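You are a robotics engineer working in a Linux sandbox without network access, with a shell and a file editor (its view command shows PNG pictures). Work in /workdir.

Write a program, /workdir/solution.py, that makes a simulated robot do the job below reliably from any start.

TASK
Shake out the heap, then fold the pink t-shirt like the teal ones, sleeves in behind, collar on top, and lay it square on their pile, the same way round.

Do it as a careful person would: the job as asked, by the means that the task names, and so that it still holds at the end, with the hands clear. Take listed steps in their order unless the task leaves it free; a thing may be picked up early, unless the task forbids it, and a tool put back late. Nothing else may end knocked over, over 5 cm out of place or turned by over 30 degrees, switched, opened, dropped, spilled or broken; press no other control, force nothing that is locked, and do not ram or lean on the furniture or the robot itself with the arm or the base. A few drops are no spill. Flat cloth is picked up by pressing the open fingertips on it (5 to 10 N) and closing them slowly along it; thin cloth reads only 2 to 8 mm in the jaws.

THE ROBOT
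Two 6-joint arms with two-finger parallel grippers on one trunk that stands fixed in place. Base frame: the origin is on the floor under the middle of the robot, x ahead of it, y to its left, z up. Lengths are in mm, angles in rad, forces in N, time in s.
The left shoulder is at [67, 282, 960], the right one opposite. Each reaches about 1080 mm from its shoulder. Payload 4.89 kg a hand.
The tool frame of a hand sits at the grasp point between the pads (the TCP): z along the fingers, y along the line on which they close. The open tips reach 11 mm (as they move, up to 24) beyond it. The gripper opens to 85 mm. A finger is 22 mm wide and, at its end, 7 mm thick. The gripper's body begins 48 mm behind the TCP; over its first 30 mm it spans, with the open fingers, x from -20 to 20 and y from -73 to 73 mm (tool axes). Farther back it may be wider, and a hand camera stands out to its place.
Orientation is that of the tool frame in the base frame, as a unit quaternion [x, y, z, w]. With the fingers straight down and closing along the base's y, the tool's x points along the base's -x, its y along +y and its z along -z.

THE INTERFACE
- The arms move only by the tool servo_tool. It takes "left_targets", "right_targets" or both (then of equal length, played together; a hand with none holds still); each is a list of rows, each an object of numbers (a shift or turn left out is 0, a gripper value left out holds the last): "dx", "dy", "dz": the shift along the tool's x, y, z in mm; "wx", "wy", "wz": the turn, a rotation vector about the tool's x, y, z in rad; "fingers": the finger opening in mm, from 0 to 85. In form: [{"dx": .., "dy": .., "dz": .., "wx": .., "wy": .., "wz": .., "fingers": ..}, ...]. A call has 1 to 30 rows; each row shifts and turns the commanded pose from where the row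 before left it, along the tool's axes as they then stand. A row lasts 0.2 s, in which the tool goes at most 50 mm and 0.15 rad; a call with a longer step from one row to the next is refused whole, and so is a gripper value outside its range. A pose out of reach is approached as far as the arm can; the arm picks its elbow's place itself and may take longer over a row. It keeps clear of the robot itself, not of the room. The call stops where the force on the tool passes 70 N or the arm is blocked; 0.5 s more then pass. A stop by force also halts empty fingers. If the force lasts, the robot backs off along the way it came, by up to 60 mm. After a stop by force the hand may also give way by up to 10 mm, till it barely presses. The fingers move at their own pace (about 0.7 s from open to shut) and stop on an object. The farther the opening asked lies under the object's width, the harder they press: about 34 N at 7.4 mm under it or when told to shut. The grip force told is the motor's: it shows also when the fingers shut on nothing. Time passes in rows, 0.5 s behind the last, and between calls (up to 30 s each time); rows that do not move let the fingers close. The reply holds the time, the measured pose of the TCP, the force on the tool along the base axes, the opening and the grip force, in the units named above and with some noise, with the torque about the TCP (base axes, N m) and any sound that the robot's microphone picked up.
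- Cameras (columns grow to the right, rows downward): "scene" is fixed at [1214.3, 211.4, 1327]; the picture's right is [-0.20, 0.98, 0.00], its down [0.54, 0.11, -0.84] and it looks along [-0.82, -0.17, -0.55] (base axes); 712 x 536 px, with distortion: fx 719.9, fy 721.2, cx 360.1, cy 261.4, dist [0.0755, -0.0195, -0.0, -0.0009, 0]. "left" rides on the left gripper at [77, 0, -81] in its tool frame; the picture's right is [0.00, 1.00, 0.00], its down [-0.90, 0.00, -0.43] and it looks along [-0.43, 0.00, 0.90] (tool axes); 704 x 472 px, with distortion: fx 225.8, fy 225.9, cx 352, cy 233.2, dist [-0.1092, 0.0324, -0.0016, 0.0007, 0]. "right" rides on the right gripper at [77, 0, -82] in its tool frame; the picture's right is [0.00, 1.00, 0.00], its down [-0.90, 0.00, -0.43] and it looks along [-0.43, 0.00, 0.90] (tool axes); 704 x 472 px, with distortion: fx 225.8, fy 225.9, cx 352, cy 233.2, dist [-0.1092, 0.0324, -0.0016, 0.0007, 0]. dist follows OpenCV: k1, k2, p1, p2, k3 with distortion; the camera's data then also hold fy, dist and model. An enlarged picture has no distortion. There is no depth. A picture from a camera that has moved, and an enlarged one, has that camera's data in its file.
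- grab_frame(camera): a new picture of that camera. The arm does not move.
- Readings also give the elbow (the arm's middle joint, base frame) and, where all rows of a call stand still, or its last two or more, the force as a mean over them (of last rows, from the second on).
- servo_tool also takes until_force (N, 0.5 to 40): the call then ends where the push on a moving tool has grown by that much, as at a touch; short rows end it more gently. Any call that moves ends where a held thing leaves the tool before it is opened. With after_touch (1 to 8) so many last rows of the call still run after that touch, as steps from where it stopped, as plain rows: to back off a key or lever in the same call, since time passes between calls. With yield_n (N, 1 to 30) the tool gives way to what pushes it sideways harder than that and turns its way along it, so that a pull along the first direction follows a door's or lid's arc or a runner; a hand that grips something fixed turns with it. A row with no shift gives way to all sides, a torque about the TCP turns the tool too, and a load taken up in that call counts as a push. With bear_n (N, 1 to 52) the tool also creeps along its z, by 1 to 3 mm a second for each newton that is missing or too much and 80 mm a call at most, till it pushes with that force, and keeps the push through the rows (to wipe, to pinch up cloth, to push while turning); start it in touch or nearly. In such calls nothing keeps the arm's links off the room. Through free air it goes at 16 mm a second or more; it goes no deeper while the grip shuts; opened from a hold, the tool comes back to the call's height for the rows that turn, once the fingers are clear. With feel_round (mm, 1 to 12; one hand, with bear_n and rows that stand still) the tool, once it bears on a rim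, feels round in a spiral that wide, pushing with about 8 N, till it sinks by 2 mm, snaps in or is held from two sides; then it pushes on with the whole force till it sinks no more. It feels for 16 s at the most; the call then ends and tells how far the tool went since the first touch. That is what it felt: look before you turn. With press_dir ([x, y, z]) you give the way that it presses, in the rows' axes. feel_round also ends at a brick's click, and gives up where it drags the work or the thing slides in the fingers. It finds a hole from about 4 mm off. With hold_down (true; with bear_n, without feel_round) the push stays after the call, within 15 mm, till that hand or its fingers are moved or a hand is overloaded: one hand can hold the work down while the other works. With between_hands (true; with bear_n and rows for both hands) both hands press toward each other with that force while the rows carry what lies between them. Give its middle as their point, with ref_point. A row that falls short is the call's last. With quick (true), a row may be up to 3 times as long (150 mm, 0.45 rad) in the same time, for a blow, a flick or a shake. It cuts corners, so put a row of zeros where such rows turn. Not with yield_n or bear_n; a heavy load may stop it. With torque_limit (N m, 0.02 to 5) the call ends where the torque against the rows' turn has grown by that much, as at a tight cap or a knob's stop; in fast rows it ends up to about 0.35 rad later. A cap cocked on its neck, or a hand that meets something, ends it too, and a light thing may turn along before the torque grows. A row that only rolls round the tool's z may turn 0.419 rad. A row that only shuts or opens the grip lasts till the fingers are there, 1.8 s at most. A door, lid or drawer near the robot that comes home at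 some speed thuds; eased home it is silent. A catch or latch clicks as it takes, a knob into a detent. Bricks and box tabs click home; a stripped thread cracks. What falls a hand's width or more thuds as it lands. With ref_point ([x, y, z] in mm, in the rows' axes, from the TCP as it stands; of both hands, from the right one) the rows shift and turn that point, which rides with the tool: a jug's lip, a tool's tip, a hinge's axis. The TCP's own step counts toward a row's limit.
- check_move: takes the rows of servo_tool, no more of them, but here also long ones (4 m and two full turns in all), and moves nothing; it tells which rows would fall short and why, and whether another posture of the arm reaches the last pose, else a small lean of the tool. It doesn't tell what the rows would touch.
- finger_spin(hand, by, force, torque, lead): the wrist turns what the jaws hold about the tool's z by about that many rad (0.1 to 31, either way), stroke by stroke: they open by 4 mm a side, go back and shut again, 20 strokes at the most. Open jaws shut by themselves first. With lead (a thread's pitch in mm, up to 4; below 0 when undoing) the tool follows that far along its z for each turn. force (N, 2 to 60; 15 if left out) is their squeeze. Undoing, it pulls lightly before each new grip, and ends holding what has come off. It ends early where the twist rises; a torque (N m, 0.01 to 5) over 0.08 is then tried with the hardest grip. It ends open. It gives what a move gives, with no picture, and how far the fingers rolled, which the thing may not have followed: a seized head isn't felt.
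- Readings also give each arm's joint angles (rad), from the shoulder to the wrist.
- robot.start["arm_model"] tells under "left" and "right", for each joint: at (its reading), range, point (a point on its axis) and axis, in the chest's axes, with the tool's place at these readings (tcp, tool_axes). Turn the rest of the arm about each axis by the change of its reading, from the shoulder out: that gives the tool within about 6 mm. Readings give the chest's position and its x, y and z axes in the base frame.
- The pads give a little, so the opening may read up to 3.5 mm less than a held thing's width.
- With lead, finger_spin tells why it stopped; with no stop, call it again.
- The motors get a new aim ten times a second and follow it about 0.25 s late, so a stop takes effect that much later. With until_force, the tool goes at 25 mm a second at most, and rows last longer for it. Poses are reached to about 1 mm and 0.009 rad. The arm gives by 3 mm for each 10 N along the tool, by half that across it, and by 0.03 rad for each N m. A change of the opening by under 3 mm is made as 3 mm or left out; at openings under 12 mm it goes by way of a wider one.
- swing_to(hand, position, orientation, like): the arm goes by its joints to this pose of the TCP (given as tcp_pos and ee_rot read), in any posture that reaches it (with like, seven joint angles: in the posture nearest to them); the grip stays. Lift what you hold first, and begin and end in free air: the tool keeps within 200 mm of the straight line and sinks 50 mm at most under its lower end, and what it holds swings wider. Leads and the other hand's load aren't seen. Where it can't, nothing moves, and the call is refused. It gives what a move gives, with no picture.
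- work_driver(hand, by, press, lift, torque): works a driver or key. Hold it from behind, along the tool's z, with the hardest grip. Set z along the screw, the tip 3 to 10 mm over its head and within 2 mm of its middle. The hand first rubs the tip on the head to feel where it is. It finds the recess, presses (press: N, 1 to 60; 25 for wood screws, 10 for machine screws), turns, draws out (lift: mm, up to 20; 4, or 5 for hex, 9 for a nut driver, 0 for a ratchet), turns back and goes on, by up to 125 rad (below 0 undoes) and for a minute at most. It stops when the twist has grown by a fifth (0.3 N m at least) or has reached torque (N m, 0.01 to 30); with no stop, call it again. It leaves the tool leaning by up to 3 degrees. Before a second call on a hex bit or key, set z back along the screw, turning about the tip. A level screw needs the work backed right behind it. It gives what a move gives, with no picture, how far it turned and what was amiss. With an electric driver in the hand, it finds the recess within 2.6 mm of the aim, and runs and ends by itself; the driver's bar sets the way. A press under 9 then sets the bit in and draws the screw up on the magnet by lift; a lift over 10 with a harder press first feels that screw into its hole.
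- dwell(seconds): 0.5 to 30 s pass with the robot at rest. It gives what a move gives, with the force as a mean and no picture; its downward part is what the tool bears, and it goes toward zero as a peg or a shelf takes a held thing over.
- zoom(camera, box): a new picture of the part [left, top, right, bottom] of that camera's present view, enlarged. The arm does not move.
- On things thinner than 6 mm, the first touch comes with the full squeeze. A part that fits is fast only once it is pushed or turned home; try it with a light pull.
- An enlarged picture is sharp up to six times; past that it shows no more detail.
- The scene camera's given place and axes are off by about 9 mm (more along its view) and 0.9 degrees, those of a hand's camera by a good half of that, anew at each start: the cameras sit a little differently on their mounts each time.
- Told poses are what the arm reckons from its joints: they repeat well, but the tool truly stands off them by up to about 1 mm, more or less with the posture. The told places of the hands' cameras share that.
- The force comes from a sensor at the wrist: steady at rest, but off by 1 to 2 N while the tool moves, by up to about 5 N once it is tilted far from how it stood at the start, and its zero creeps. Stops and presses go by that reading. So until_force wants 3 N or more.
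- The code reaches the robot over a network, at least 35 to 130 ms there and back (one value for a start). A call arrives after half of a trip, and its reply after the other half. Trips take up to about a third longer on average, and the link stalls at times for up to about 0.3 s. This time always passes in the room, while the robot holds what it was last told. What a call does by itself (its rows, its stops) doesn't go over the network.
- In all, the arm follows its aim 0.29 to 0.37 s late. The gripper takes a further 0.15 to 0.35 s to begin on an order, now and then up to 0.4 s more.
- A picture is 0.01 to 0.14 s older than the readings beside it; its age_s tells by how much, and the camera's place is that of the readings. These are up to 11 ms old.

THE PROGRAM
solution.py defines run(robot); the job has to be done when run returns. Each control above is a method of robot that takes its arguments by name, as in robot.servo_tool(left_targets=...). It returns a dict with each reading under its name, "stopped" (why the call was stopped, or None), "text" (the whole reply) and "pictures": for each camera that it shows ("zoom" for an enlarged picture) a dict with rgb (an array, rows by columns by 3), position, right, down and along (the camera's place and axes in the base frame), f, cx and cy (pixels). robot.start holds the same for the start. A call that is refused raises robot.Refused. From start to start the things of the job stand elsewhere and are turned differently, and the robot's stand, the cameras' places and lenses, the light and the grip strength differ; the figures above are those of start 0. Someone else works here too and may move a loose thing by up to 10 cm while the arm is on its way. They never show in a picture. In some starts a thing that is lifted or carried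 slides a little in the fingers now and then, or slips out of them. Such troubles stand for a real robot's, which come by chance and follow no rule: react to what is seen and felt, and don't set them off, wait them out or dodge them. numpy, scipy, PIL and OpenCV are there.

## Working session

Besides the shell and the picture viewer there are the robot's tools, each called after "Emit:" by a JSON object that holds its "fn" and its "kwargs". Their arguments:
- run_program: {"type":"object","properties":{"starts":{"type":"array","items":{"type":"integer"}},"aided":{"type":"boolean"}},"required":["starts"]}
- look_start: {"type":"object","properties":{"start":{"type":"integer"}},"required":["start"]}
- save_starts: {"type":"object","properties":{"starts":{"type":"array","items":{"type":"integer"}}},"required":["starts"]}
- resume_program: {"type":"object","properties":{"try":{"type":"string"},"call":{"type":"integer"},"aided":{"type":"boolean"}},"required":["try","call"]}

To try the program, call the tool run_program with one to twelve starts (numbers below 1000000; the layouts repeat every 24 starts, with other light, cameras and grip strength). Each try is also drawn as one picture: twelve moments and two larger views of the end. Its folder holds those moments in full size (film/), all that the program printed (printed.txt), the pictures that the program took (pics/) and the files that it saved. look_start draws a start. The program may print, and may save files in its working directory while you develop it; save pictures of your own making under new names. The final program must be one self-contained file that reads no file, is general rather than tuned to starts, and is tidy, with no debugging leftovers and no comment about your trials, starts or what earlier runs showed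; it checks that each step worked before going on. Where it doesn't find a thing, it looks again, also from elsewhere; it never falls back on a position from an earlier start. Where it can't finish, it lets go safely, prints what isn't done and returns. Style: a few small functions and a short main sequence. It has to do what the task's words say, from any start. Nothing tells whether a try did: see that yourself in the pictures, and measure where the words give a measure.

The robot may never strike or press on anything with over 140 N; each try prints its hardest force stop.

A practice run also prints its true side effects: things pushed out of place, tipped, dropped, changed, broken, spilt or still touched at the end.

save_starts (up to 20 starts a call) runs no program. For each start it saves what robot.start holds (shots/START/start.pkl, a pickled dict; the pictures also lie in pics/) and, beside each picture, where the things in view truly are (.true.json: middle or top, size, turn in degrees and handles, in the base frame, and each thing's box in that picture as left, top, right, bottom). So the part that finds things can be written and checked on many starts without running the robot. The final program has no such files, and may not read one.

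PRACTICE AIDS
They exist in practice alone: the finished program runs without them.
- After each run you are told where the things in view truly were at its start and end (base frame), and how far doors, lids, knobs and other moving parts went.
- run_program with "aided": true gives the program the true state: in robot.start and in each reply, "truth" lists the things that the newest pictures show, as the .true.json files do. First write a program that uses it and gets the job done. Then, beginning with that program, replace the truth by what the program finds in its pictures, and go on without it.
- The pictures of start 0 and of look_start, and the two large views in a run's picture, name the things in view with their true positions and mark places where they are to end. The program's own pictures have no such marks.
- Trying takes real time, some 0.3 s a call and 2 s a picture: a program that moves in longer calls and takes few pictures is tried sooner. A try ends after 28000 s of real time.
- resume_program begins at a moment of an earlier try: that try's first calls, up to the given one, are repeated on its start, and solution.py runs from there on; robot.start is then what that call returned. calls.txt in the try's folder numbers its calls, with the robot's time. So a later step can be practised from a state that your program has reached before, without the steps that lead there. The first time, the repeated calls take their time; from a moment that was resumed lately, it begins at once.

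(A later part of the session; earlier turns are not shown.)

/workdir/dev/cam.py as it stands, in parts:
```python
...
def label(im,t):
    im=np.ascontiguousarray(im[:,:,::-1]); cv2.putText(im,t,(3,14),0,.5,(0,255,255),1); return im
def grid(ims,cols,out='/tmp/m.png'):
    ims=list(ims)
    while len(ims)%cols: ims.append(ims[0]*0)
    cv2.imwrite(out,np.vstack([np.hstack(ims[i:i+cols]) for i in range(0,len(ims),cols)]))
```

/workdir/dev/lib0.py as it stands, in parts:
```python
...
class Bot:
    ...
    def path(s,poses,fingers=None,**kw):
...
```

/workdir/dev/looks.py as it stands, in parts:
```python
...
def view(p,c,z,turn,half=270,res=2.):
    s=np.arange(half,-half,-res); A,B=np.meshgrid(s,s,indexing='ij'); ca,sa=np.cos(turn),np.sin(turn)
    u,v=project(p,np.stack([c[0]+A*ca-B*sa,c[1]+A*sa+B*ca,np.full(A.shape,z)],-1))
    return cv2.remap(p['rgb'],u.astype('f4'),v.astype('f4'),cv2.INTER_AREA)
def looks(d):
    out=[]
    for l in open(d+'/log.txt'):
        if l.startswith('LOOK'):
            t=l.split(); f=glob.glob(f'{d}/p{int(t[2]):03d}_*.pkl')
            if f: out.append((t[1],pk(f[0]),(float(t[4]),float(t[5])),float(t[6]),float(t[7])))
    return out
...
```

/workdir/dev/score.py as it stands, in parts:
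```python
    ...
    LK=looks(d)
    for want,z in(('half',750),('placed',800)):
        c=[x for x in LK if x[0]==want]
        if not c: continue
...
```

Emit:
{"fn": "run_program", "kwargs": {"starts": [1128,1130,1131,1134,1135,1136,1139,1140,1142,1146,1147,1150]}}

```text
start 1128: the program ran to its end; ended at 198 s after 124 calls; force stops 0; side effects: none; picture: runs/024_start1128/film.png
truly, at the start (base frame, mm): pink t-shirt middle [718.0, 8.0, 773.0], its own corners (two of the hem, then the upper outer ends) [[632.0, 50.0, 746.0], [686.0, -20.0, 742.0], [733.0, -98.0, 742.0], [748.0, 104.0, 741.0]], the middle of its top edge [809.0, -23.0, 755.0], 23% lying open; folded teal t-shirt middle [474.0, 314.0, 779.0], turned -138.0 degrees; folded teal t-shirt middle [474.0, 306.0, 759.0], turned -140.0 degrees; laundry board middle [475.0, 307.0, 744.0], turned -139.0 degrees
truly, at the end (base frame, mm): pink t-shirt middle [458.0, 323.0, 802.0], its own corners (two of the hem, then the upper outer ends) [[518.0, 282.0, 798.0], [497.0, 235.0, 800.0], [420.0, 281.0, 804.0], [473.0, 332.0, 795.0]], the middle of its top edge [519.0, 252.0, 798.0], 26% lying open; folded teal t-shirt middle [474.0, 314.0, 779.0], turned -138.0 degrees; folded teal t-shirt middle [474.0, 306.0, 759.0], turned -140.0 degrees; laundry board middle [475.0, 307.0, 744.0], turned -139.0 degrees

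start 1130: the program ran to its end; ended at 366 s after 219 calls; force stops 0; side effects: none; picture: runs/024_start1130/film.png
truly, at the start (base frame, mm): pink t-shirt middle [687.0, -232.0, 773.0], its own corners (two of the hem, then the upper outer ends) [[668.0, -138.0, 746.0], [645.0, -224.0, 742.0], [612.0, -307.0, 742.0], [782.0, -198.0, 741.0]], the middle of its top edge [717.0, -323.0, 755.0], 23% lying open; folded teal t-shirt middle [697.0, 137.0, 779.0], turned 174.0 degrees; folded teal t-shirt middle [691.0, 132.0, 759.0], turned 171.0 degrees; laundry board middle [693.0, 131.0, 744.0], turned 173.0 degrees
truly, at the end (base frame, mm): pink t-shirt middle [796.0, -235.0, 745.0], its own corners (two of the hem, then the upper outer ends) [[593.0, -112.0, 748.0], [830.0, -8.0, 755.0], [887.0, -189.0, 767.0], [651.0, -414.0, 739.0]], the middle of its top edge [889.0, -390.0, 742.0], 88% lying open
Not done: the shirt is not shaken out flat

start 1131: the program ran to its end; ended at 496 s after 239 calls; force stops 0; side effects: none; picture: runs/024_start1131/film.png
truly, at the start (base frame, mm): pink t-shirt middle [614.0, 495.0, 773.0], its own corners (two of the hem, then the upper outer ends) [[522.0, 520.0, 746.0], [588.0, 461.0, 742.0], [648.0, 394.0, 742.0], [626.0, 595.0, 741.0]], the middle of its top edge [709.0, 482.0, 755.0], 23% lying open; folded teal t-shirt middle [300.0, 770.0, 779.0], turned -132.0 degrees; folded teal t-shirt middle [301.0, 762.0, 759.0], turned -135.0 degrees; laundry board middle [302.0, 763.0, 744.0], turned -133.0 degrees
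truly, at the end (base frame, mm): pink t-shirt middle [549.0, 483.0, 744.0], its own corners (two of the hem, then the upper outer ends) [[742.0, 641.0, 747.0], [617.0, 435.0, 765.0], [324.0, 492.0, 710.0], [706.0, 412.0, 741.0]], the middle of its top edge [482.0, 342.0, 741.0], 61% lying open
Not done: the shirt is not shaken out flat

start 1134: the program ran to its end; ended at 186 s after 114 calls; force stops 0; side effects: none; picture: runs/024_start1134/film.png
truly, at the start (base frame, mm): pink t-shirt middle [595.0, -150.0, 773.0], its own corners (two of the hem, then the upper outer ends) [[578.0, -56.0, 746.0], [554.0, -141.0, 742.0], [520.0, -225.0, 742.0], [691.0, -116.0, 741.0]], the middle of its top edge [626.0, -241.0, 755.0], 23% lying open; folded teal t-shirt middle [551.0, 271.0, 779.0], turned -178.0 degrees; folded teal t-shirt middle [546.0, 264.0, 759.0], turned 179.0 degrees; laundry board middle [547.0, 264.0, 744.0], turned -179.0 degrees
truly, at the end (base frame, mm): pink t-shirt middle [549.0, 277.0, 802.0], its own corners (two of the hem, then the upper outer ends) [[607.0, 190.0, 800.0], [524.0, 180.0, 801.0], [487.0, 298.0, 799.0], [574.0, 275.0, 801.0]], the middle of its top edge [538.0, 186.0, 801.0], 29% lying open; folded teal t-shirt middle [551.0, 271.0, 779.0], turned -178.0 degrees; folded teal t-shirt middle [546.0, 264.0, 759.0], turned 179.0 degrees; laundry board middle [547.0, 264.0, 744.0], turned -179.0 degrees

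start 1135: the program ran to its end; ended at 215 s after 131 calls; force stops 0; side effects: none; picture: runs/024_start1135/film.png
truly, at the start (base frame, mm): pink t-shirt middle [410.0, 272.0, 773.0], its own corners (two of the hem, then the upper outer ends) [[400.0, 367.0, 746.0], [369.0, 284.0, 742.0], [328.0, 203.0, 742.0], [508.0, 297.0, 741.0]], the middle of its top edge [432.0, 178.0, 755.0], 23% lying open; folded teal t-shirt middle [388.0, 658.0, 779.0], turned 176.0 degrees; folded teal t-shirt middle [382.0, 653.0, 759.0], turned 173.0 degrees; laundry board middle [383.0, 652.0, 744.0], turned 175.0 degrees
truly, at the end (base frame, mm): pink t-shirt middle [388.0, 671.0, 802.0], its own corners (two of the hem, then the upper outer ends) [[417.0, 585.0, 798.0], [347.0, 598.0, 800.0], [373.0, 684.0, 798.0], [455.0, 640.0, 800.0]], the middle of its top edge [353.0, 592.0, 796.0], 28% lying open; folded teal t-shirt middle [391.0, 679.0, 779.0], turned 175.0 degrees; folded teal t-shirt middle [383.0, 654.0, 759.0], turned 173.0 degrees; laundry board middle [383.0, 652.0, 744.0], turned 175.0 degrees

start 1136: the program ran to its end; ended at 232 s after 138 calls; force stops 0; side effects: none; picture: runs/024_start1136/film.png
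truly, at the start (base frame, mm): pink t-shirt middle [669.0, 421.0, 773.0], its own corners (two of the hem, then the upper outer ends) [[604.0, 491.0, 746.0], [629.0, 406.0, 742.0], [645.0, 318.0, 742.0], [732.0, 501.0, 741.0]], the middle of its top edge [743.0, 360.0, 755.0], 23% lying open; folded teal t-shirt middle [328.0, 662.0, 779.0], turned -123.0 degrees; folded teal t-shirt middle [330.0, 654.0, 759.0], turned -126.0 degrees; laundry board middle [331.0, 654.0, 744.0], turned -124.0 degrees
truly, at the end (base frame, mm): pink t-shirt middle [315.0, 663.0, 802.0], its own corners (two of the hem, then the upper outer ends) [[406.0, 642.0, 803.0], [401.0, 604.0, 807.0], [237.0, 604.0, 799.0], [311.0, 669.0, 795.0]], the middle of its top edge [385.0, 618.0, 802.0], 29% lying open; folded teal t-shirt middle [328.0, 663.0, 779.0], turned -123.0 degrees; folded teal t-shirt middle [330.0, 655.0, 759.0], turned -126.0 degrees; laundry board middle [331.0, 655.0, 744.0], turned -124.0 degrees

start 1139: the program ran to its end; ended at 241 s after 155 calls; force stops 0; side effects: none; picture: runs/024_start1139/film.png
truly, at the start (base frame, mm): pink t-shirt middle [454.0, 320.0, 773.0], its own corners (two of the hem, then the upper outer ends) [[426.0, 412.0, 746.0], [412.0, 324.0, 742.0], [387.0, 237.0, 742.0], [545.0, 364.0, 741.0]], the middle of its top edge [493.0, 232.0, 755.0], 23% lying open; folded teal t-shirt middle [450.0, 705.0, 779.0], turned -177.0 degrees; folded teal t-shirt middle [445.0, 699.0, 759.0], turned 180.0 degrees; laundry board middle [446.0, 698.0, 744.0], turned -179.0 degrees
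truly, at the end (base frame, mm): pink t-shirt middle [438.0, 719.0, 803.0], its own corners (two of the hem, then the upper outer ends) [[463.0, 629.0, 798.0], [353.0, 629.0, 785.0], [378.0, 738.0, 803.0], [455.0, 766.0, 798.0]], the middle of its top edge [437.0, 629.0, 796.0], 29% lying open; folded teal t-shirt middle [450.0, 706.0, 779.0], turned -177.0 degrees; folded teal t-shirt middle [445.0, 699.0, 759.0], turned 180.0 degrees; laundry board middle [446.0, 698.0, 744.0], turned -179.0 degrees

start 1140: the program ran to its end; ended at 175 s after 110 calls; force stops 0; side effects: none; picture: runs/024_start1140/film.png
truly, at the start (base frame, mm): pink t-shirt middle [625.0, -133.0, 773.0], its own corners (two of the hem, then the upper outer ends) [[635.0, -38.0, 746.0], [587.0, -113.0, 742.0], [531.0, -183.0, 742.0], [726.0, -128.0, 741.0]], the middle of its top edge [627.0, -229.0, 755.0], 22% lying open; folded teal t-shirt middle [642.0, 265.0, 779.0], turned 175.0 degrees; folded teal t-shirt middle [636.0, 259.0, 759.0], turned 172.0 degrees; laundry board middle [637.0, 259.0, 744.0], turned 174.0 degrees
truly, at the end (base frame, mm): pink t-shirt middle [640.0, 275.0, 801.0], its own corners (two of the hem, then the upper outer ends) [[662.0, 181.0, 800.0], [597.0, 186.0, 801.0], [611.0, 287.0, 798.0], [675.0, 253.0, 806.0]], the middle of its top edge [621.0, 187.0, 797.0], 28% lying open; folded teal t-shirt middle [642.0, 265.0, 779.0], turned 175.0 degrees; folded teal t-shirt middle [636.0, 259.0, 759.0], turned 172.0 degrees; laundry board middle [637.0, 259.0, 744.0], turned 174.0 degrees

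start 1142: the program ran to its end; ended at 193 s after 122 calls; force stops 0; side effects: none; picture: runs/024_start1142/film.png
truly, at the start (base frame, mm): pink t-shirt middle [663.0, 39.0, 773.0], its own corners (two of the hem, then the upper outer ends) [[622.0, 126.0, 746.0], [621.0, 37.0, 742.0], [609.0, -52.0, 742.0], [747.0, 95.0, 741.0]], the middle of its top edge [715.0, -42.0, 755.0], 23% lying open; folded teal t-shirt middle [684.0, 434.0, 779.0], turned -179.0 degrees; folded teal t-shirt middle [679.0, 428.0, 759.0], turned 178.0 degrees; laundry board middle [680.0, 428.0, 744.0], turned 180.0 degrees
truly, at the end (base frame, mm): pink t-shirt middle [677.0, 444.0, 802.0], its own corners (two of the hem, then the upper outer ends) [[692.0, 355.0, 800.0], [645.0, 369.0, 805.0], [671.0, 425.0, 794.0], [752.0, 426.0, 799.0]], the middle of its top edge [667.0, 354.0, 803.0], 27% lying open; folded teal t-shirt middle [684.0, 434.0, 779.0], turned -179.0 degrees; folded teal t-shirt middle [679.0, 428.0, 759.0], turned 178.0 degrees; laundry board middle [680.0, 428.0, 744.0], turned 180.0 degrees

start 1146: the program ran to its end; ended at 230 s after 138 calls; force stops 0; side effects: none; picture: runs/024_start1146/film.png
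truly, at the start (base frame, mm): pink t-shirt middle [843.0, 124.0, 773.0], its own corners (two of the hem, then the upper outer ends) [[809.0, 214.0, 746.0], [801.0, 125.0, 742.0], [782.0, 37.0, 742.0], [931.0, 174.0, 741.0]], the middle of its top edge [888.0, 40.0, 755.0], 22% lying open; folded teal t-shirt middle [809.0, 571.0, 779.0], turned 177.0 degrees; folded teal t-shirt middle [803.0, 565.0, 759.0], turned 174.0 degrees; laundry board middle [804.0, 565.0, 744.0], turned 176.0 degrees
truly, at the end (base frame, mm): pink t-shirt middle [793.0, 592.0, 802.0], its own corners (two of the hem, then the upper outer ends) [[839.0, 513.0, 807.0], [698.0, 541.0, 792.0], [726.0, 574.0, 798.0], [785.0, 604.0, 794.0]], the middle of its top edge [786.0, 502.0, 797.0], 27% lying open; folded teal t-shirt middle [811.0, 584.0, 779.0], turned 176.0 degrees; folded teal t-shirt middle [803.0, 565.0, 759.0], turned 174.0 degrees; laundry board middle [804.0, 565.0, 744.0], turned 176.0 degrees

start 1147: the program ran to its end; ended at 197 s after 127 calls; force stops 0; side effects: none; picture: runs/024_start1147/film.png
truly, at the start (base frame, mm): pink t-shirt middle [587.0, 67.0, 773.0], its own corners (two of the hem, then the upper outer ends) [[561.0, 159.0, 746.0], [545.0, 71.0, 742.0], [518.0, -14.0, 742.0], [679.0, 109.0, 741.0]], the middle of its top edge [624.0, -21.0, 755.0], 23% lying open; folded teal t-shirt middle [607.0, 459.0, 779.0], turned 174.0 degrees; folded teal t-shirt middle [601.0, 454.0, 759.0], turned 171.0 degrees; laundry board middle [602.0, 453.0, 744.0], turned 172.0 degrees
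truly, at the end (base frame, mm): pink t-shirt middle [606.0, 476.0, 802.0], its own corners (two of the hem, then the upper outer ends) [[646.0, 370.0, 800.0], [565.0, 376.0, 807.0], [601.0, 531.0, 794.0], [695.0, 500.0, 794.0]], the middle of its top edge [588.0, 388.0, 797.0], 30% lying open; folded teal t-shirt middle [607.0, 460.0, 779.0], turned 174.0 degrees; folded teal t-shirt middle [601.0, 454.0, 759.0], turned 171.0 degrees; laundry board middle [602.0, 453.0, 744.0], turned 172.0 degrees

start 1150: the program ran to its end; ended at 219 s after 134 calls; force stops 0; side effects: none; picture: runs/024_start1150/film.png
truly, at the start (base frame, mm): pink t-shirt middle [607.0, 192.0, 773.0], its own corners (two of the hem, then the upper outer ends) [[600.0, 287.0, 746.0], [567.0, 204.0, 742.0], [525.0, 125.0, 742.0], [706.0, 216.0, 741.0]], the middle of its top edge [628.0, 98.0, 755.0], 23% lying open; folded teal t-shirt middle [658.0, 634.0, 779.0], turned 171.0 degrees; folded teal t-shirt middle [651.0, 629.0, 759.0], turned 169.0 degrees; laundry board middle [653.0, 628.0, 744.0], turned 170.0 degrees
truly, at the end (base frame, mm): pink t-shirt middle [647.0, 656.0, 802.0], its own corners (two of the hem, then the upper outer ends) [[666.0, 567.0, 797.0], [595.0, 554.0, 804.0], [585.0, 695.0, 804.0], [680.0, 677.0, 795.0]], the middle of its top edge [618.0, 573.0, 800.0], 29% lying open; folded teal t-shirt middle [659.0, 639.0, 779.0], turned 171.0 degrees; folded teal t-shirt middle [651.0, 629.0, 759.0], turned 169.0 degrees; laundry board middle [653.0, 628.0, 744.0], turned 170.0 degrees
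```

```bash
cd /workdir; export OMP_NUM_THREADS=1; sed -i "s/for want,z in(('half',750),('placed',800)):/for want,z in(('again',750),('placed',800)):/; s/c=\[x for x in LK if x\[0\]==want\]/c=[x for x in LK if x[0]==want or want=='placed' and x[0]=='smooth']/" dev/score.py; python dev/score.py 24; python dev/looks.py 24 -t half,tuck,placed,smooth -r 1.0 -H 140 -c 7; grep -h "TROUBLE\|DISTURBED" runs/024*/log.txt | sort | uniq -c
```

```text
1128 L0  | again 195x187 fill 0.86 out 16 print 119 | placed 196x184 fill 0.91 out  8 print 124 turn  0.3 edges collar  -8 fold   5 far   2 near   3 
1130 L2  
1131 L3  
1134 L6  | again 183x186 fill 0.93 out  5 print 125 | placed 197x199 fill 0.94 out  2 print 132 turn  2.4 edges collar   3 fold  -3 far  17 near   6 
1135 L7  | again 189x182 fill 0.93 out  5 print 114 | placed 193x196 fill 0.90 out  8 print 124 turn -1.9 edges collar -10 fold   7 far   4 near  11 
1136 L8  | again 189x194 fill 0.86 out  8 print 127 | placed 204x201 fill 0.87 out 10 print 119 turn 10.9 edges collar  16 fold   2 far   7 near  16 
1139 L11 | again 195x194 fill 0.88 out  7 print 116 | placed 203x189 fill 0.92 out  4 print 109 turn -3.2 edges collar   0 fold   2 far   3 near  13 
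1140 L12 | again 191x179 fill 0.92 out  9 print 121 | placed 188x176 fill 0.94 out  7 print 123 turn -0.5 edges collar -11 fold  -1 far  -7 near   4 
1142 L14 | again 192x176 fill 0.92 out  9 print 121 | placed 190x179 fill 0.92 out  5 print 123 turn -2.7 edges collar  -6 fold   1 far -10 near   9 
1146 L18 | again 198x189 fill 0.86 out 12 print 115 | placed 199x186 fill 0.88 out 10 print 123 turn -3.9 edges collar -15 fold   8 far  -6 near  20 
1147 L19 | again 193x198 fill 0.94 out  6 print 122 | placed 198x199 fill 0.93 out  3 print 119 turn  5.6 edges collar  -0 fold   6 far  15 near   8 
1150 L22 | again 194x182 fill 0.91 out  7 print 121 | placed 199x181 fill 0.92 out  3 print 119 turn -0.9 edges collar  -8 fold   6 far -11 near  13 
      8 TROUBLE in approach : the cloth cannot be taken where it lies
      2 TROUBLE in carry : the cloth could not be carried all the way
      1 TROUBLE in fold : the shirt is not folded to the pile's size
      3 TROUBLE in fold : the shirt is not shaken out flat
      1 TROUBLE in fold_in_half : the shirt is not folded to the pile's size
      3 TROUBLE in open_out : the shirt is not shaken out flat
      8 TROUBLE in pinch : the cloth cannot be taken where it lies
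      7 TROUBLE in shake_out : the cloth cannot be taken where it lies
      1 TROUBLE in shake_out : the cloth could not be carried all the way
      1 TROUBLE in spread : the cloth cannot be taken where it lies
```

View /tmp/m.png

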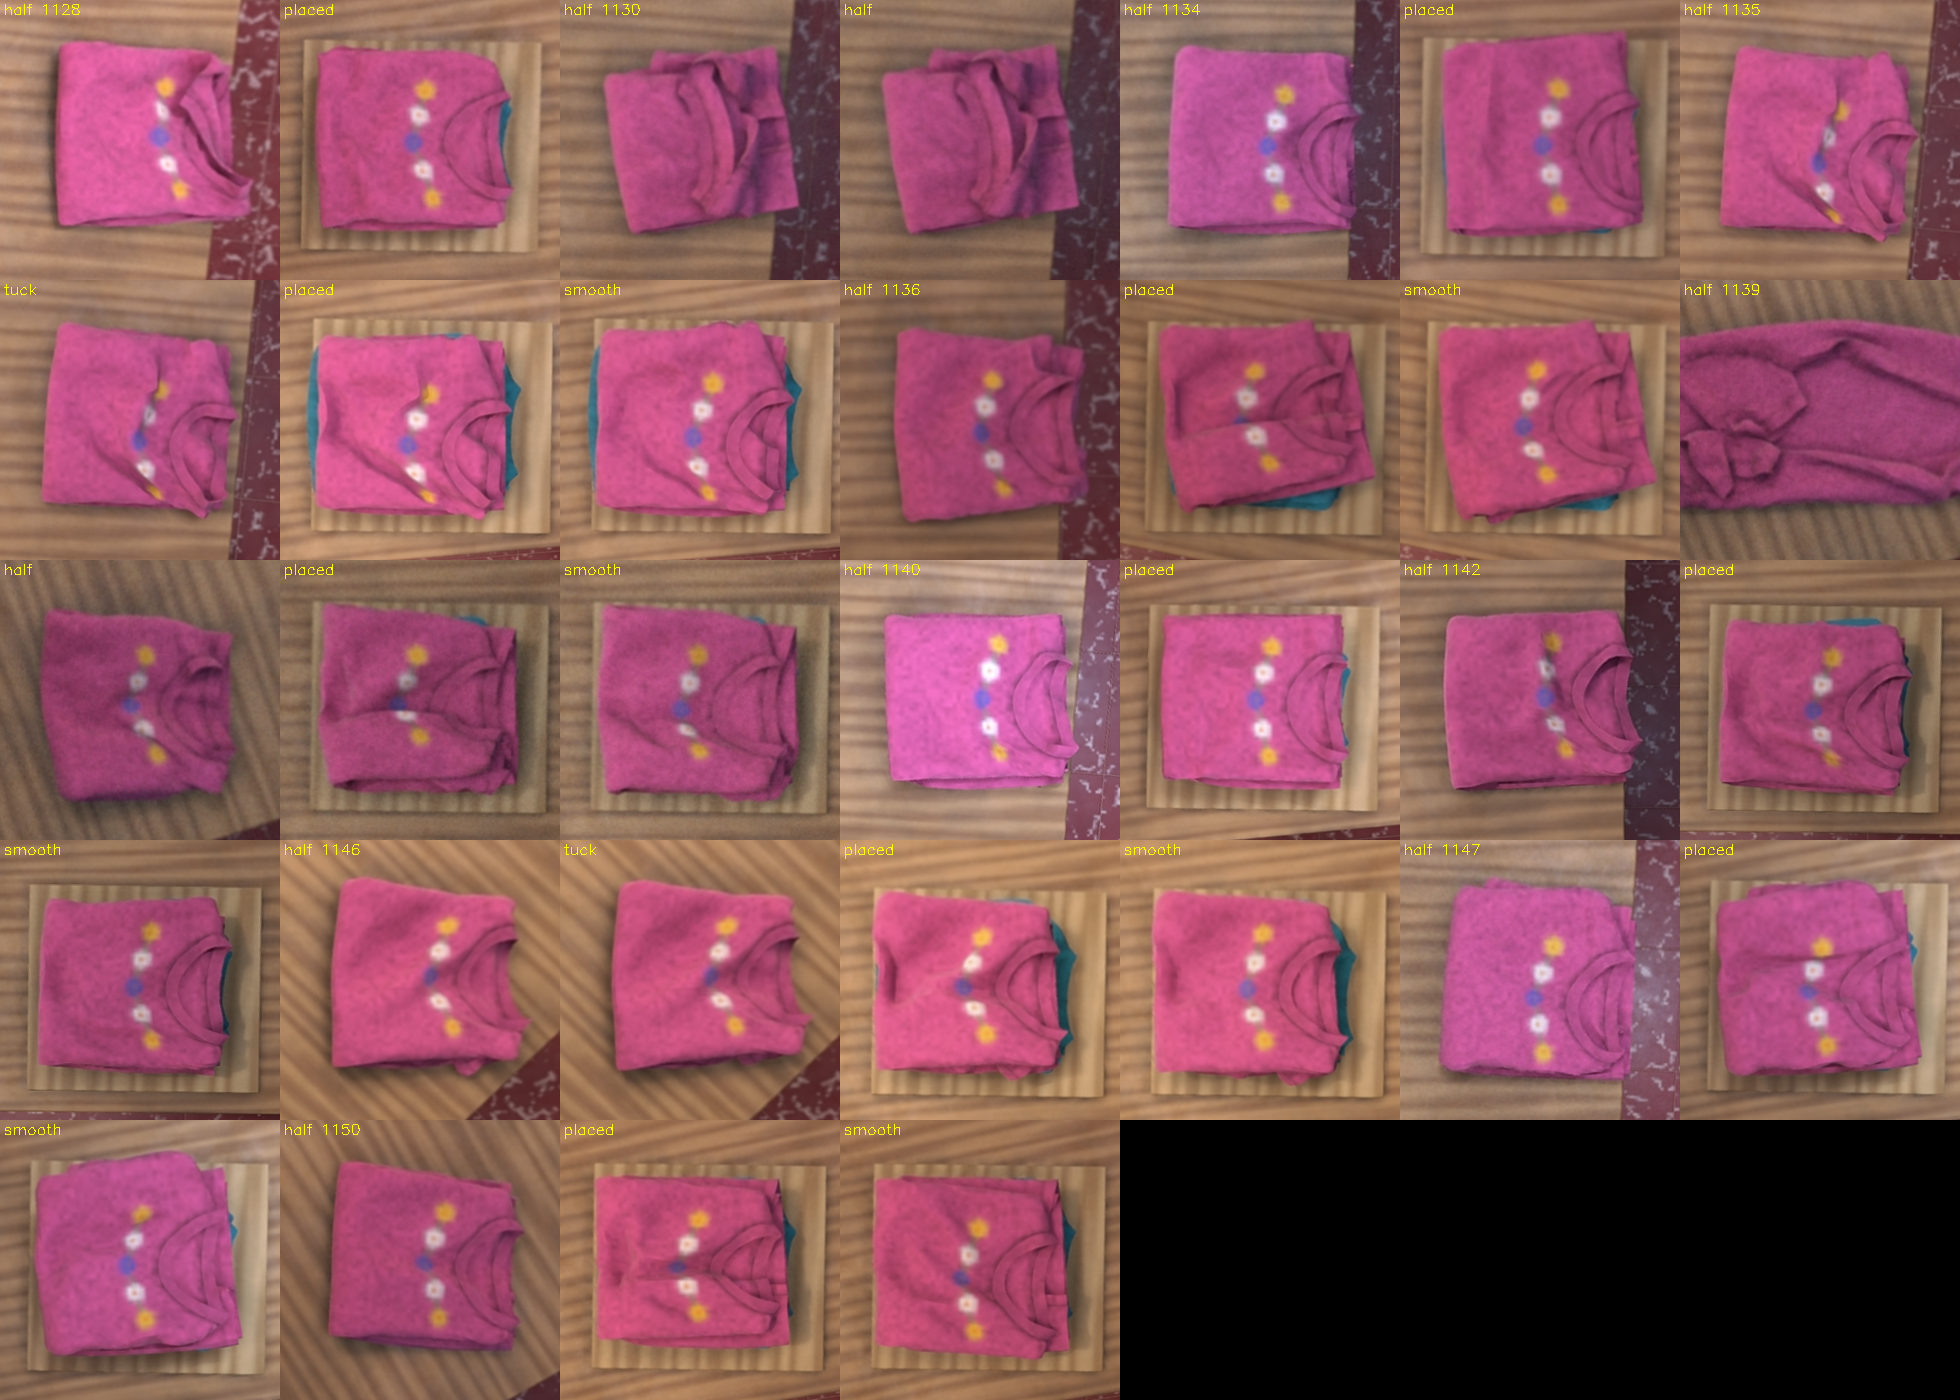

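```bash
cd /workdir; export OMP_NUM_THREADS=1; python dev/looks.py 24 1 2 -r 2.6 -H 320 -c 8; grep -v "^[0-9]\|glance\|undist\|RIM" runs/024_start1130/log.txt | cut -c1-170
```

```text
variant
search (760, array([ 687.65717982, -236.10931436]), array([700.44305464, 138.40487163]))
shift left [ 1.2 -1.3]
felt 788.2
felt 738.9
LOOK pile 17 at 694 137 772 0.000 area 30852 print 532 left
PILE [693.4 138.5] 84.3 [194. 179.]
shift right [ 3.2 -6.4]
LOOK start 24 at 700 -230 736 -0.099 area 27825 print 0 right
LANE [ 780 -402] 94 rel 10
LOOK start 27 at 699 -229 738 0.075 area 28500 print 0 right
STEP shake_out
FIRST [ 691 -383] rel -5
MOVE cost 3.9 [('l', [622, -288], [533, -79], 'lean0.6', 'twist-0.50'), ('r', [775, -195], [950, -157], 'lean0.0', 'twist0.00')]
route legs 2
span 444
LOOK laid 42 at 769 -211 738 0.075 area 89379 print 588 right
measure [ 698 -346] 73.3 L 276 W 301 all 480 open 
STEP spread
MOVE cost 2.5 [('l', [580, -287], [639, -391], 'lean0.2', 'twist0.00'), ('r', [832, -351], [918, -370], 'lean0.0', 'twist-0.00')]
span 290
LOOK flat 56 at 760 -209 738 0.075 area 120935 print 0 right
measure [ 793 -404] 94.8 L 400 W 300 all 401 open flat
STEP fold_sides
MOVE cost 0.0 [('r', [663, -377], [758, -369], 'lean0.0', 'twist0.00'), ('l', [593, -115], [775, -99], 'lean0.0', 'twist0.00')]
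LOOK strip 68 at 824 -207 740 0.075 area 91527 print 0 right
measure [ 827 -402] 94.3 L 402 W 231 all 273  
MOVE cost 3.4 [('r', [919, -356], [820, -364], 'lean0.0', 'twist0.00'), ('l', [920, -130], [788, -141], 'lean0.8', 'twist0.35')]
LOOK strip 80 at 778 -208 740 0.075 area 62892 print 0 right
measure [ 797 -400] 98.3 L 400 W 165 all 171  
STEP fold_in_half
MOVE cost 3.0 [('l', [696, -81], [726, -347], 'lean0.6', 'twist0.00'), ('r', [814, -71], [850, -323], 'lean0.0', 'twist0.00')]
LOOK half 92 at 786 -319 744 0.075 area 29450 print 21 right
measure [ 809 -402] 104.8 L 176 W 168 all 181  
TROUBLE in fold_in_half : the shirt is not folded to the pile's size
TROUBLE in fold : the shirt is not folded to the pile's size
LOOK half 95 at 786 -319 738 0.075 area 30226 print 26 right
STEP shake_out
FIRST [ 691 -383] rel -5
MOVE cost 1.7 [('l', [714, -272], [533, -79], 'lean0.4', 'twist0.00'), ('r', [860, -367], [950, -157], 'lean0.0', 'twist0.00')]
TROUBLE in carry : the cloth could not be carried all the way
TROUBLE in shake_out : the cloth could not be carried all the way
LOOK laid 109 at 682 -285 738 0.075 area 24972 print 55 right
STEP shake_out
FIRST [ 691 -383] rel -5
MOVE cost 1.5 [('l', [601, -285], [533, -79], 'lean0.4', 'twist0.00'), ('r', [764, -300], [950, -157], 'lean0.0', 'twist0.00')]
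span 365
LOOK laid 124 at 777 -207 738 0.075 area 69203 print 0 right
measure [ 874 -322] 108.8 L 333 W 178 all 334  
STEP shake_out
FIRST [ 691 -383] rel -5
MOVE cost 1.0 [('l', [629, -85], [533, -79], 'lean0.0', 'twist0.00'), ('r', [893, -314], [950, -157], 'lean0.0', 'twist0.00')]
span 444
LOOK laid 140 at 754 -189 738 0.075 area 77298 print 0 right
measure [ 785 -320] 101.8 L 318 W 339 all 448 open 
STEP spread
MOVE cost 4.0 [('l', [609, -312], [639, -391], 'lean0.4', 'twist-0.35'), ('r', [883, -247], [918, -370], 'lean0.2', 'twist0.00')]
span 310
LOOK flat 155 at 820 -213 738 0.075 area 123381 print 0 right
measure [ 885 -396] 114.8 L 391 W 361 all 479  
STEP shake_out
FIRST [ 691 -383] rel -5
MOVE cost 1.4 [('l', [610, -122], [533, -79], 'lean0.0', 'twist0.00'), ('r', [981, -289], [950, -157], 'lean0.4', 'twist0.00')]
span 419
LOOK laid 170 at 748 -196 738 0.075 area 73266 print 0 right
measure [ 819 -298] 109.3 L 330 W 345 all 414 open 
STEP spread
MOVE cost 5.2 [('l', [633, -315], [639, -391], 'lean0.8', 'twist-0.35'), ('r', [954, -180], [918, -370], 'lean0.4', 'twist0.00')]
span 310
LOOK flat 185 at 769 -231 738 0.075 area 89734 print 0 right
measure [ 759 -357] 97.3 L 308 W 249 all 349  
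STEP shake_out
FIRST [ 691 -383] rel -5
MOVE cost 1.1 [('l', [615, -91], [533, -79], 'lean0.0', 'twist0.00'), ('r', [920, -355], [950, -157], 'lean0.0', 'twist0.00')]
span 420
LOOK laid 200 at 747 -207 738 0.075 area 81204 print 0 right
measure [ 781 -335] 109.3 L 356 W 344 all 447 open 
STEP spread
MOVE cost 4.2 [('l', [592, -339], [639, -391], 'lean0.6', 'twist-0.35'), ('r', [869, -274], [918, -370], 'lean0.2', 'twist-0.00')]
span 310
TROUBLE in open_out : the shirt is not shaken out flat
TROUBLE in fold : the shirt is not shaken out flat
END
```

View /tmp/m.png

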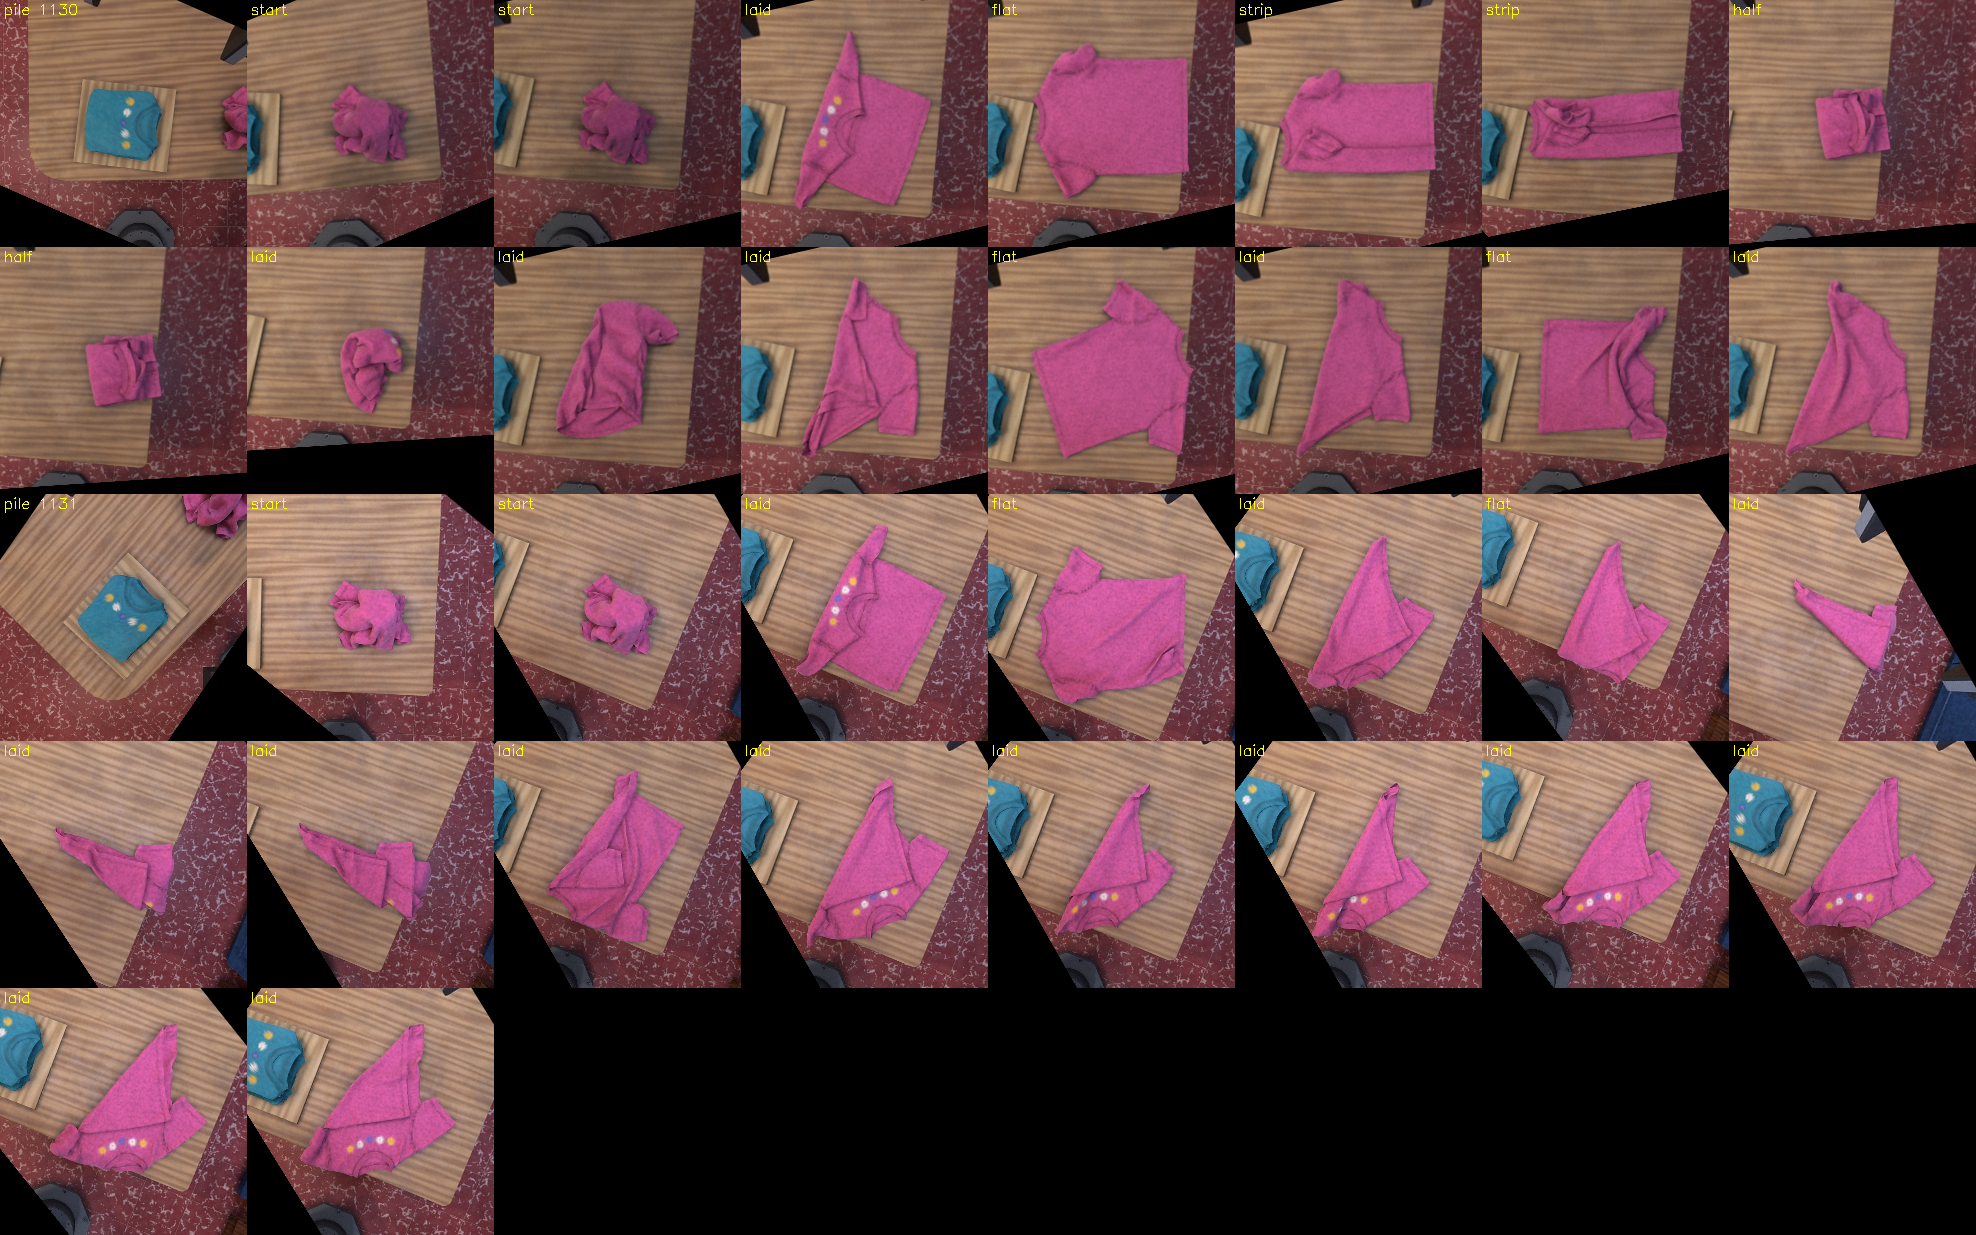

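```bash
cd /workdir; export OMP_NUM_THREADS=1; awk '/STEP fold_in_half/,/LOOK half/' runs/024_start1130/log.txt | cut -c1-220; echo; awk '/STEP spread/,/LOOK flat/' runs/024_start1131/log.txt | head -24 | cut -c1-330;  grep -v "^[0-9]\|glance\|undist\|RIM" runs/024_start1131/log.txt | cut -c1-170 | sed -n '8,60p'; python - <<'E'
import sys; sys.path.insert(0,'/workdir/dev')
from looks import *
ims=[]
for s,sel in((1130,(6,7)),(1131,(3,4))):
    L=looks(f'/workdir/runs/024_start{s}')
    for i in sel:
        tag,p,c,z,turn=L[i]; ims.append(label(view(p,c,z+2,turn,240,1.0),tag))
grid(ims,4)
E
```

```text
STEP fold_in_half
MOVE cost 3.0 [('l', [696, -81], [726, -347], 'lean0.6', 'twist0.00'), ('r', [814, -71], [850, -323], 'lean0.0', 'twist0.00')]
82 t 133.4 dt4 rows 4 l:[680.8, -62.1, 890.3] F[0.2, 0.0, 0.7] w43.9 g0.0 r:[809.6, -48.6, 893.6] F[0.4, 0.1, 0.1] w44.5 g0.0 
83 grab_frame {'camera': 'scene'}
glance pink 31545 changed 0
undisturbed
84 t 135.9 dt14 rows 4 l:[681.5, -60.7, 780.3] F[0.0, -0.9, 0.6] w43.9 g0.1 r:[810.5, -48.1, 779.4] F[0.4, 0.0, 0.4] w44.5 g0.0 
85 t 137.0 dt11 rows 2 l:[682.4, -59.7, 765.5] F[-0.6, 0.7, 13.3] w44.5 g2.7 r:[811.8, -46.7, 765.2] F[-1.3, -0.2, 7.9] w45.2 g1.3 
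86 t 139.3 dt26 rows 3 l:[683.2, -83.0, 767.3] F[1.1, -1.9, 12.0] w6.5 g12.4 r:[814.9, -69.0, 767.3] F[0.0, 1.7, 7.3] w6.5 g13.6 
87 t 140.2 dt11 rows 1 l:[683.2, -83.1, 767.3] F[0.8, -1.6, 12.3] w6.5 g13.1 r:[814.9, -69.0, 767.3] F[0.1, 1.2, 6.8] w6.5 g13.8 
88 t 143.6 dt62 rows 14 l:[718.6, -335.7, 783.2] F[2.5, 1.0, 1.6] w4.0 g36.7 r:[852.5, -326.5, 787.4] F[-1.9, 0.2, 0.2] w5.9 g12.2 
89 t 144.9 dt22 rows 1 l:[718.4, -335.8, 783.2] F[0.7, -0.5, 1.5] w25.9 g0.1 r:[852.6, -326.6, 787.0] F[0.4, 0.6, -0.1] w25.9 g0.0 
90 t 145.9 dt14 rows 2 l:[719.2, -336.1, 887.7] F[0.4, -0.7, 0.5] w25.9 g0.1 r:[851.4, -326.7, 892.4] F[0.6, 0.5, -0.8] w25.9 g0.2 
91 t 148.4 dt8 rows 7 l:[471.0, 292.7, 1084.8] F[0.2, -0.4, -0.5] w70.0 g0.0 r:[782.5, -301.1, 1178.1] F[0.1, 0.4, 0.0] w70.7 g0.0 
92 zoom {'camera': 'right', 'box': [150, 0, 550, 290]}
LOOK half 92 at 786 -319 744 0.075 area 29450 print 21 right

STEP spread
MOVE cost 3.2 [('r', [570, 318], [701, 336], 'lean0.2', 'twist0.00'), ('l', [760, 481], [807, 595], 'lean0.0', 'twist0.00')]
40 t 72.1 dt3 rows 6 l:[775.5, 463.8, 894.9] F[-0.3, 0.3, 0.5] w44.0 g0.0 r:[580.7, 296.9, 894.4] F[-0.5, 0.9, -0.3] w44.4 g0.1 
41 grab_frame {'camera': 'scene'}
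glance pink 82917 changed 0
undisturbed
42 t 74.7 dt14 rows 4 l:[774.3, 465.6, 780.4] F[-0.4, 0.2, 0.3] w44.0 g0.0 r:[580.5, 298.5, 780.8] F[-0.4, 0.7, 0.2] w44.0 g0.1 
43 t 75.8 dt12 rows 2 l:[774.9, 464.2, 763.1] F[-1.1, -0.1, 6.0] w44.4 g0.8 r:[580.7, 299.3, 765.0] F[-2.1, 0.1, 9.0] w45.2 g1.6 
44 t 77.1 dt14 rows 3 l:[761.8, 480.2, 765.6] F[0.7, -1.1, 5.8] w2.0 g27.0 r:[567.4, 314.5, 767.5] F[0.7, -0.7, 8.9] w1.5 g26.9 
45 t 78.0 dt10 rows 1 l:[761.8, 480.2, 765.6] F[0.7, -1.0, 5.6] w2.0 g26.5 r:[567.4, 314.6, 767.5] F[0.8, -1.5, 9.0] w1.5 g25.9 
46 t 81.7 dt71 rows 15 l:[454.4, 724.3, 1207.0] F[-0.2, 0.7, -0.4] w2.0 g26.9 r:[359.1, 477.6, 1195.6] F[0.4, 3.8, -1.1] w1.5 g26.3 
47 t 83.7 dt30 rows 4 l:[463.9, 744.8, 1206.5] F[-1.4, -2.3, 0.2] w2.0 g26.2 r:[350.3, 454.8, 1194.8] F[1.0, 5.8, -1.1] w1.5 g27.0 stopped in row 4 (left hand): the force on the tool changed by as much as was asked; the commanded pose now lies on the row's line, as far along as th
span 296
48 t 88.4 dt77 rows 20 l:[811.9, 598.5, 776.4] F[-0.9, -1.6, 1.3] w2.0 g26.2 r:[695.2, 319.8, 772.6] F[0.4, 4.9, 0.4] w1.5 g26.7 
49 t 89.9 dt19 rows 1 l:[811.3, 599.2, 776.3] F[-0.1, 0.4, 0.8] w26.0 g0.0 r:[694.6, 320.0, 772.4] F[-0.5, 2.7, 0.2] w25.7 g0.0 
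50 t 91.9 dt7 rows 2 l:[811.5, 598.6, 893.2] F[-0.6, 0.4, 0.8] w26.0 g0.0 r:[694.4, 319.3, 889.4] F[0.0, 2.8, 0.0] w25.7 g0.0 
51 t 94.2 dt3 rows 7 l:[595.6, 534.2, 1177.6] F[-0.3, 0.1, 0.6] w70.4 g0.1 r:[472.3, -292.1, 1081.2] F[-0.3, 0.2, -0.4] w70.7 g0.1 
52 zoom {'camera': 'left', 'box': [150, 0, 550, 290]}
LOOK flat 52 at 610 586 739 1.183 area 112470 print 0 left
STEP spread
MOVE cost 108.9 [('r', [369, 509], [701, 336], 'lean0.4', 'twist0.35'), ('l', [696, 478], [807, 595], 'lean0.2', 'twist0.00')]
TROUBLE in approach : the cloth cannot be taken where it lies
TROUBLE in pinch : the cloth cannot be taken where it lies
TROUBLE in spread : the cloth cannot be taken where it lies
LOOK start 20 at 614 498 737 0.834 area 26520 print 102 left
LANE [774 458] 158 rel 20
LOOK start 23 at 612 498 739 1.183 area 27585 print 0 left
STEP shake_out
FIRST [708 355] rel -10
MOVE cost 3.6 [('r', [638, 409], [375, 439], 'lean0.6', 'twist-0.50'), ('l', [620, 584], [710, 699], 'lean0.0', 'twist0.00')]
span 439
LOOK laid 38 at 567 505 739 1.183 area 85803 print 537 left
measure [678 381] 129.8 L 271 W 298 all 443 open 
STEP spread
MOVE cost 3.2 [('r', [570, 318], [701, 336], 'lean0.2', 'twist0.00'), ('l', [760, 481], [807, 595], 'lean0.0', 'twist0.00')]
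span 296
LOOK flat 52 at 610 586 739 1.183 area 112470 print 0 left
measure [782 503] 171.3 L 398 W 245 all 395  
STEP shake_out
FIRST [708 355] rel -10
MOVE cost 4.1 [('r', [432, 454], [375, 439], 'lean0.4', 'twist0.50'), ('l', [800, 608], [710, 699], 'lean0.2', 'twist0.00')]
span 435
LOOK laid 67 at 536 541 739 1.183 area 62100 print 0 left
measure [545 385] 97.8 L 307 W 290 all 370 open 
STEP spread
MOVE cost 108.9 [('r', [369, 509], [701, 336], 'lean0.4', 'twist0.35'), ('l', [696, 478], [807, 595], 'lean0.2', 'twist0.00')]
TROUBLE in approach : the cloth cannot be taken where it lies
TROUBLE in pinch : the cloth cannot be taken where it lies
TROUBLE in spread : the cloth cannot be taken where it lies
MOVE cost 0.0 [('l', [517, 399], [492, 323], 'lean0.0', 'twist-0.00')]
LOOK flat 79 at 543 469 739 1.183 area 51520 print 0 left
measure [613 346] 133.8 L 215 W 200 all 340  
STEP shake_out
FIRST [708 355] rel -10
MOVE cost 0.6 [('r', [534, 334], [375, 439], 'lean0.2', 'twist0.00'), ('l', [634, 612], [710, 699], 'lean0.0', 'twist0.00')]
span 376
LOOK laid 94 at 792 563 739 1.183 area 25731 print 0 left
measure [826 495] 114.8 L 250 W 138 all 168  
STEP shake_out
FIRST [760 457] rel 20
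MOVE cost 555.6 [('r', [785, 456], [430, 363], 'lean0.8', 'twist-0.50'), ('l', [707, 682], [590, 755], 'lean0.0', 'twist0.00')]
TROUBLE in approach : the cloth cannot be taken where it lies
TROUBLE in pinch : the cloth cannot be taken where it lies
TROUBLE in shake_out : the cloth cannot be taken where it lies
MOVE cost 0.0 [('l', [742, 562], [664, 547], 'lean0.0', 'twist0.00')]
LOOK laid 106 at 739 530 739 1.183 area 32433 print 1 left
measure [804 436] 117.3 L 307 W 149 all 193  
STEP shake_out
FIRST [760 457] rel 20
MOVE cost 538.6 [('r', [762, 439], [430, 363], 'lean0.8', 'twist-0.50'), ('l', [629, 657], [590, 755], 'lean0.0', 'twist0.00')]
TROUBLE in approach : the cloth cannot be taken where it lies
TROUBLE in pinch : the cloth cannot be taken where it lies
TROUBLE in shake_out : the cloth cannot be taken where it lies
MOVE cost 0.0 [('l', [685, 529], [605, 521], 'lean0.0', 'twist0.00')]
LOOK laid 118 at 682 513 739 1.183 area 37320 print 0 left
measure [761 409] 116.3 L 335 W 135 all 194  
STEP shake_out
```

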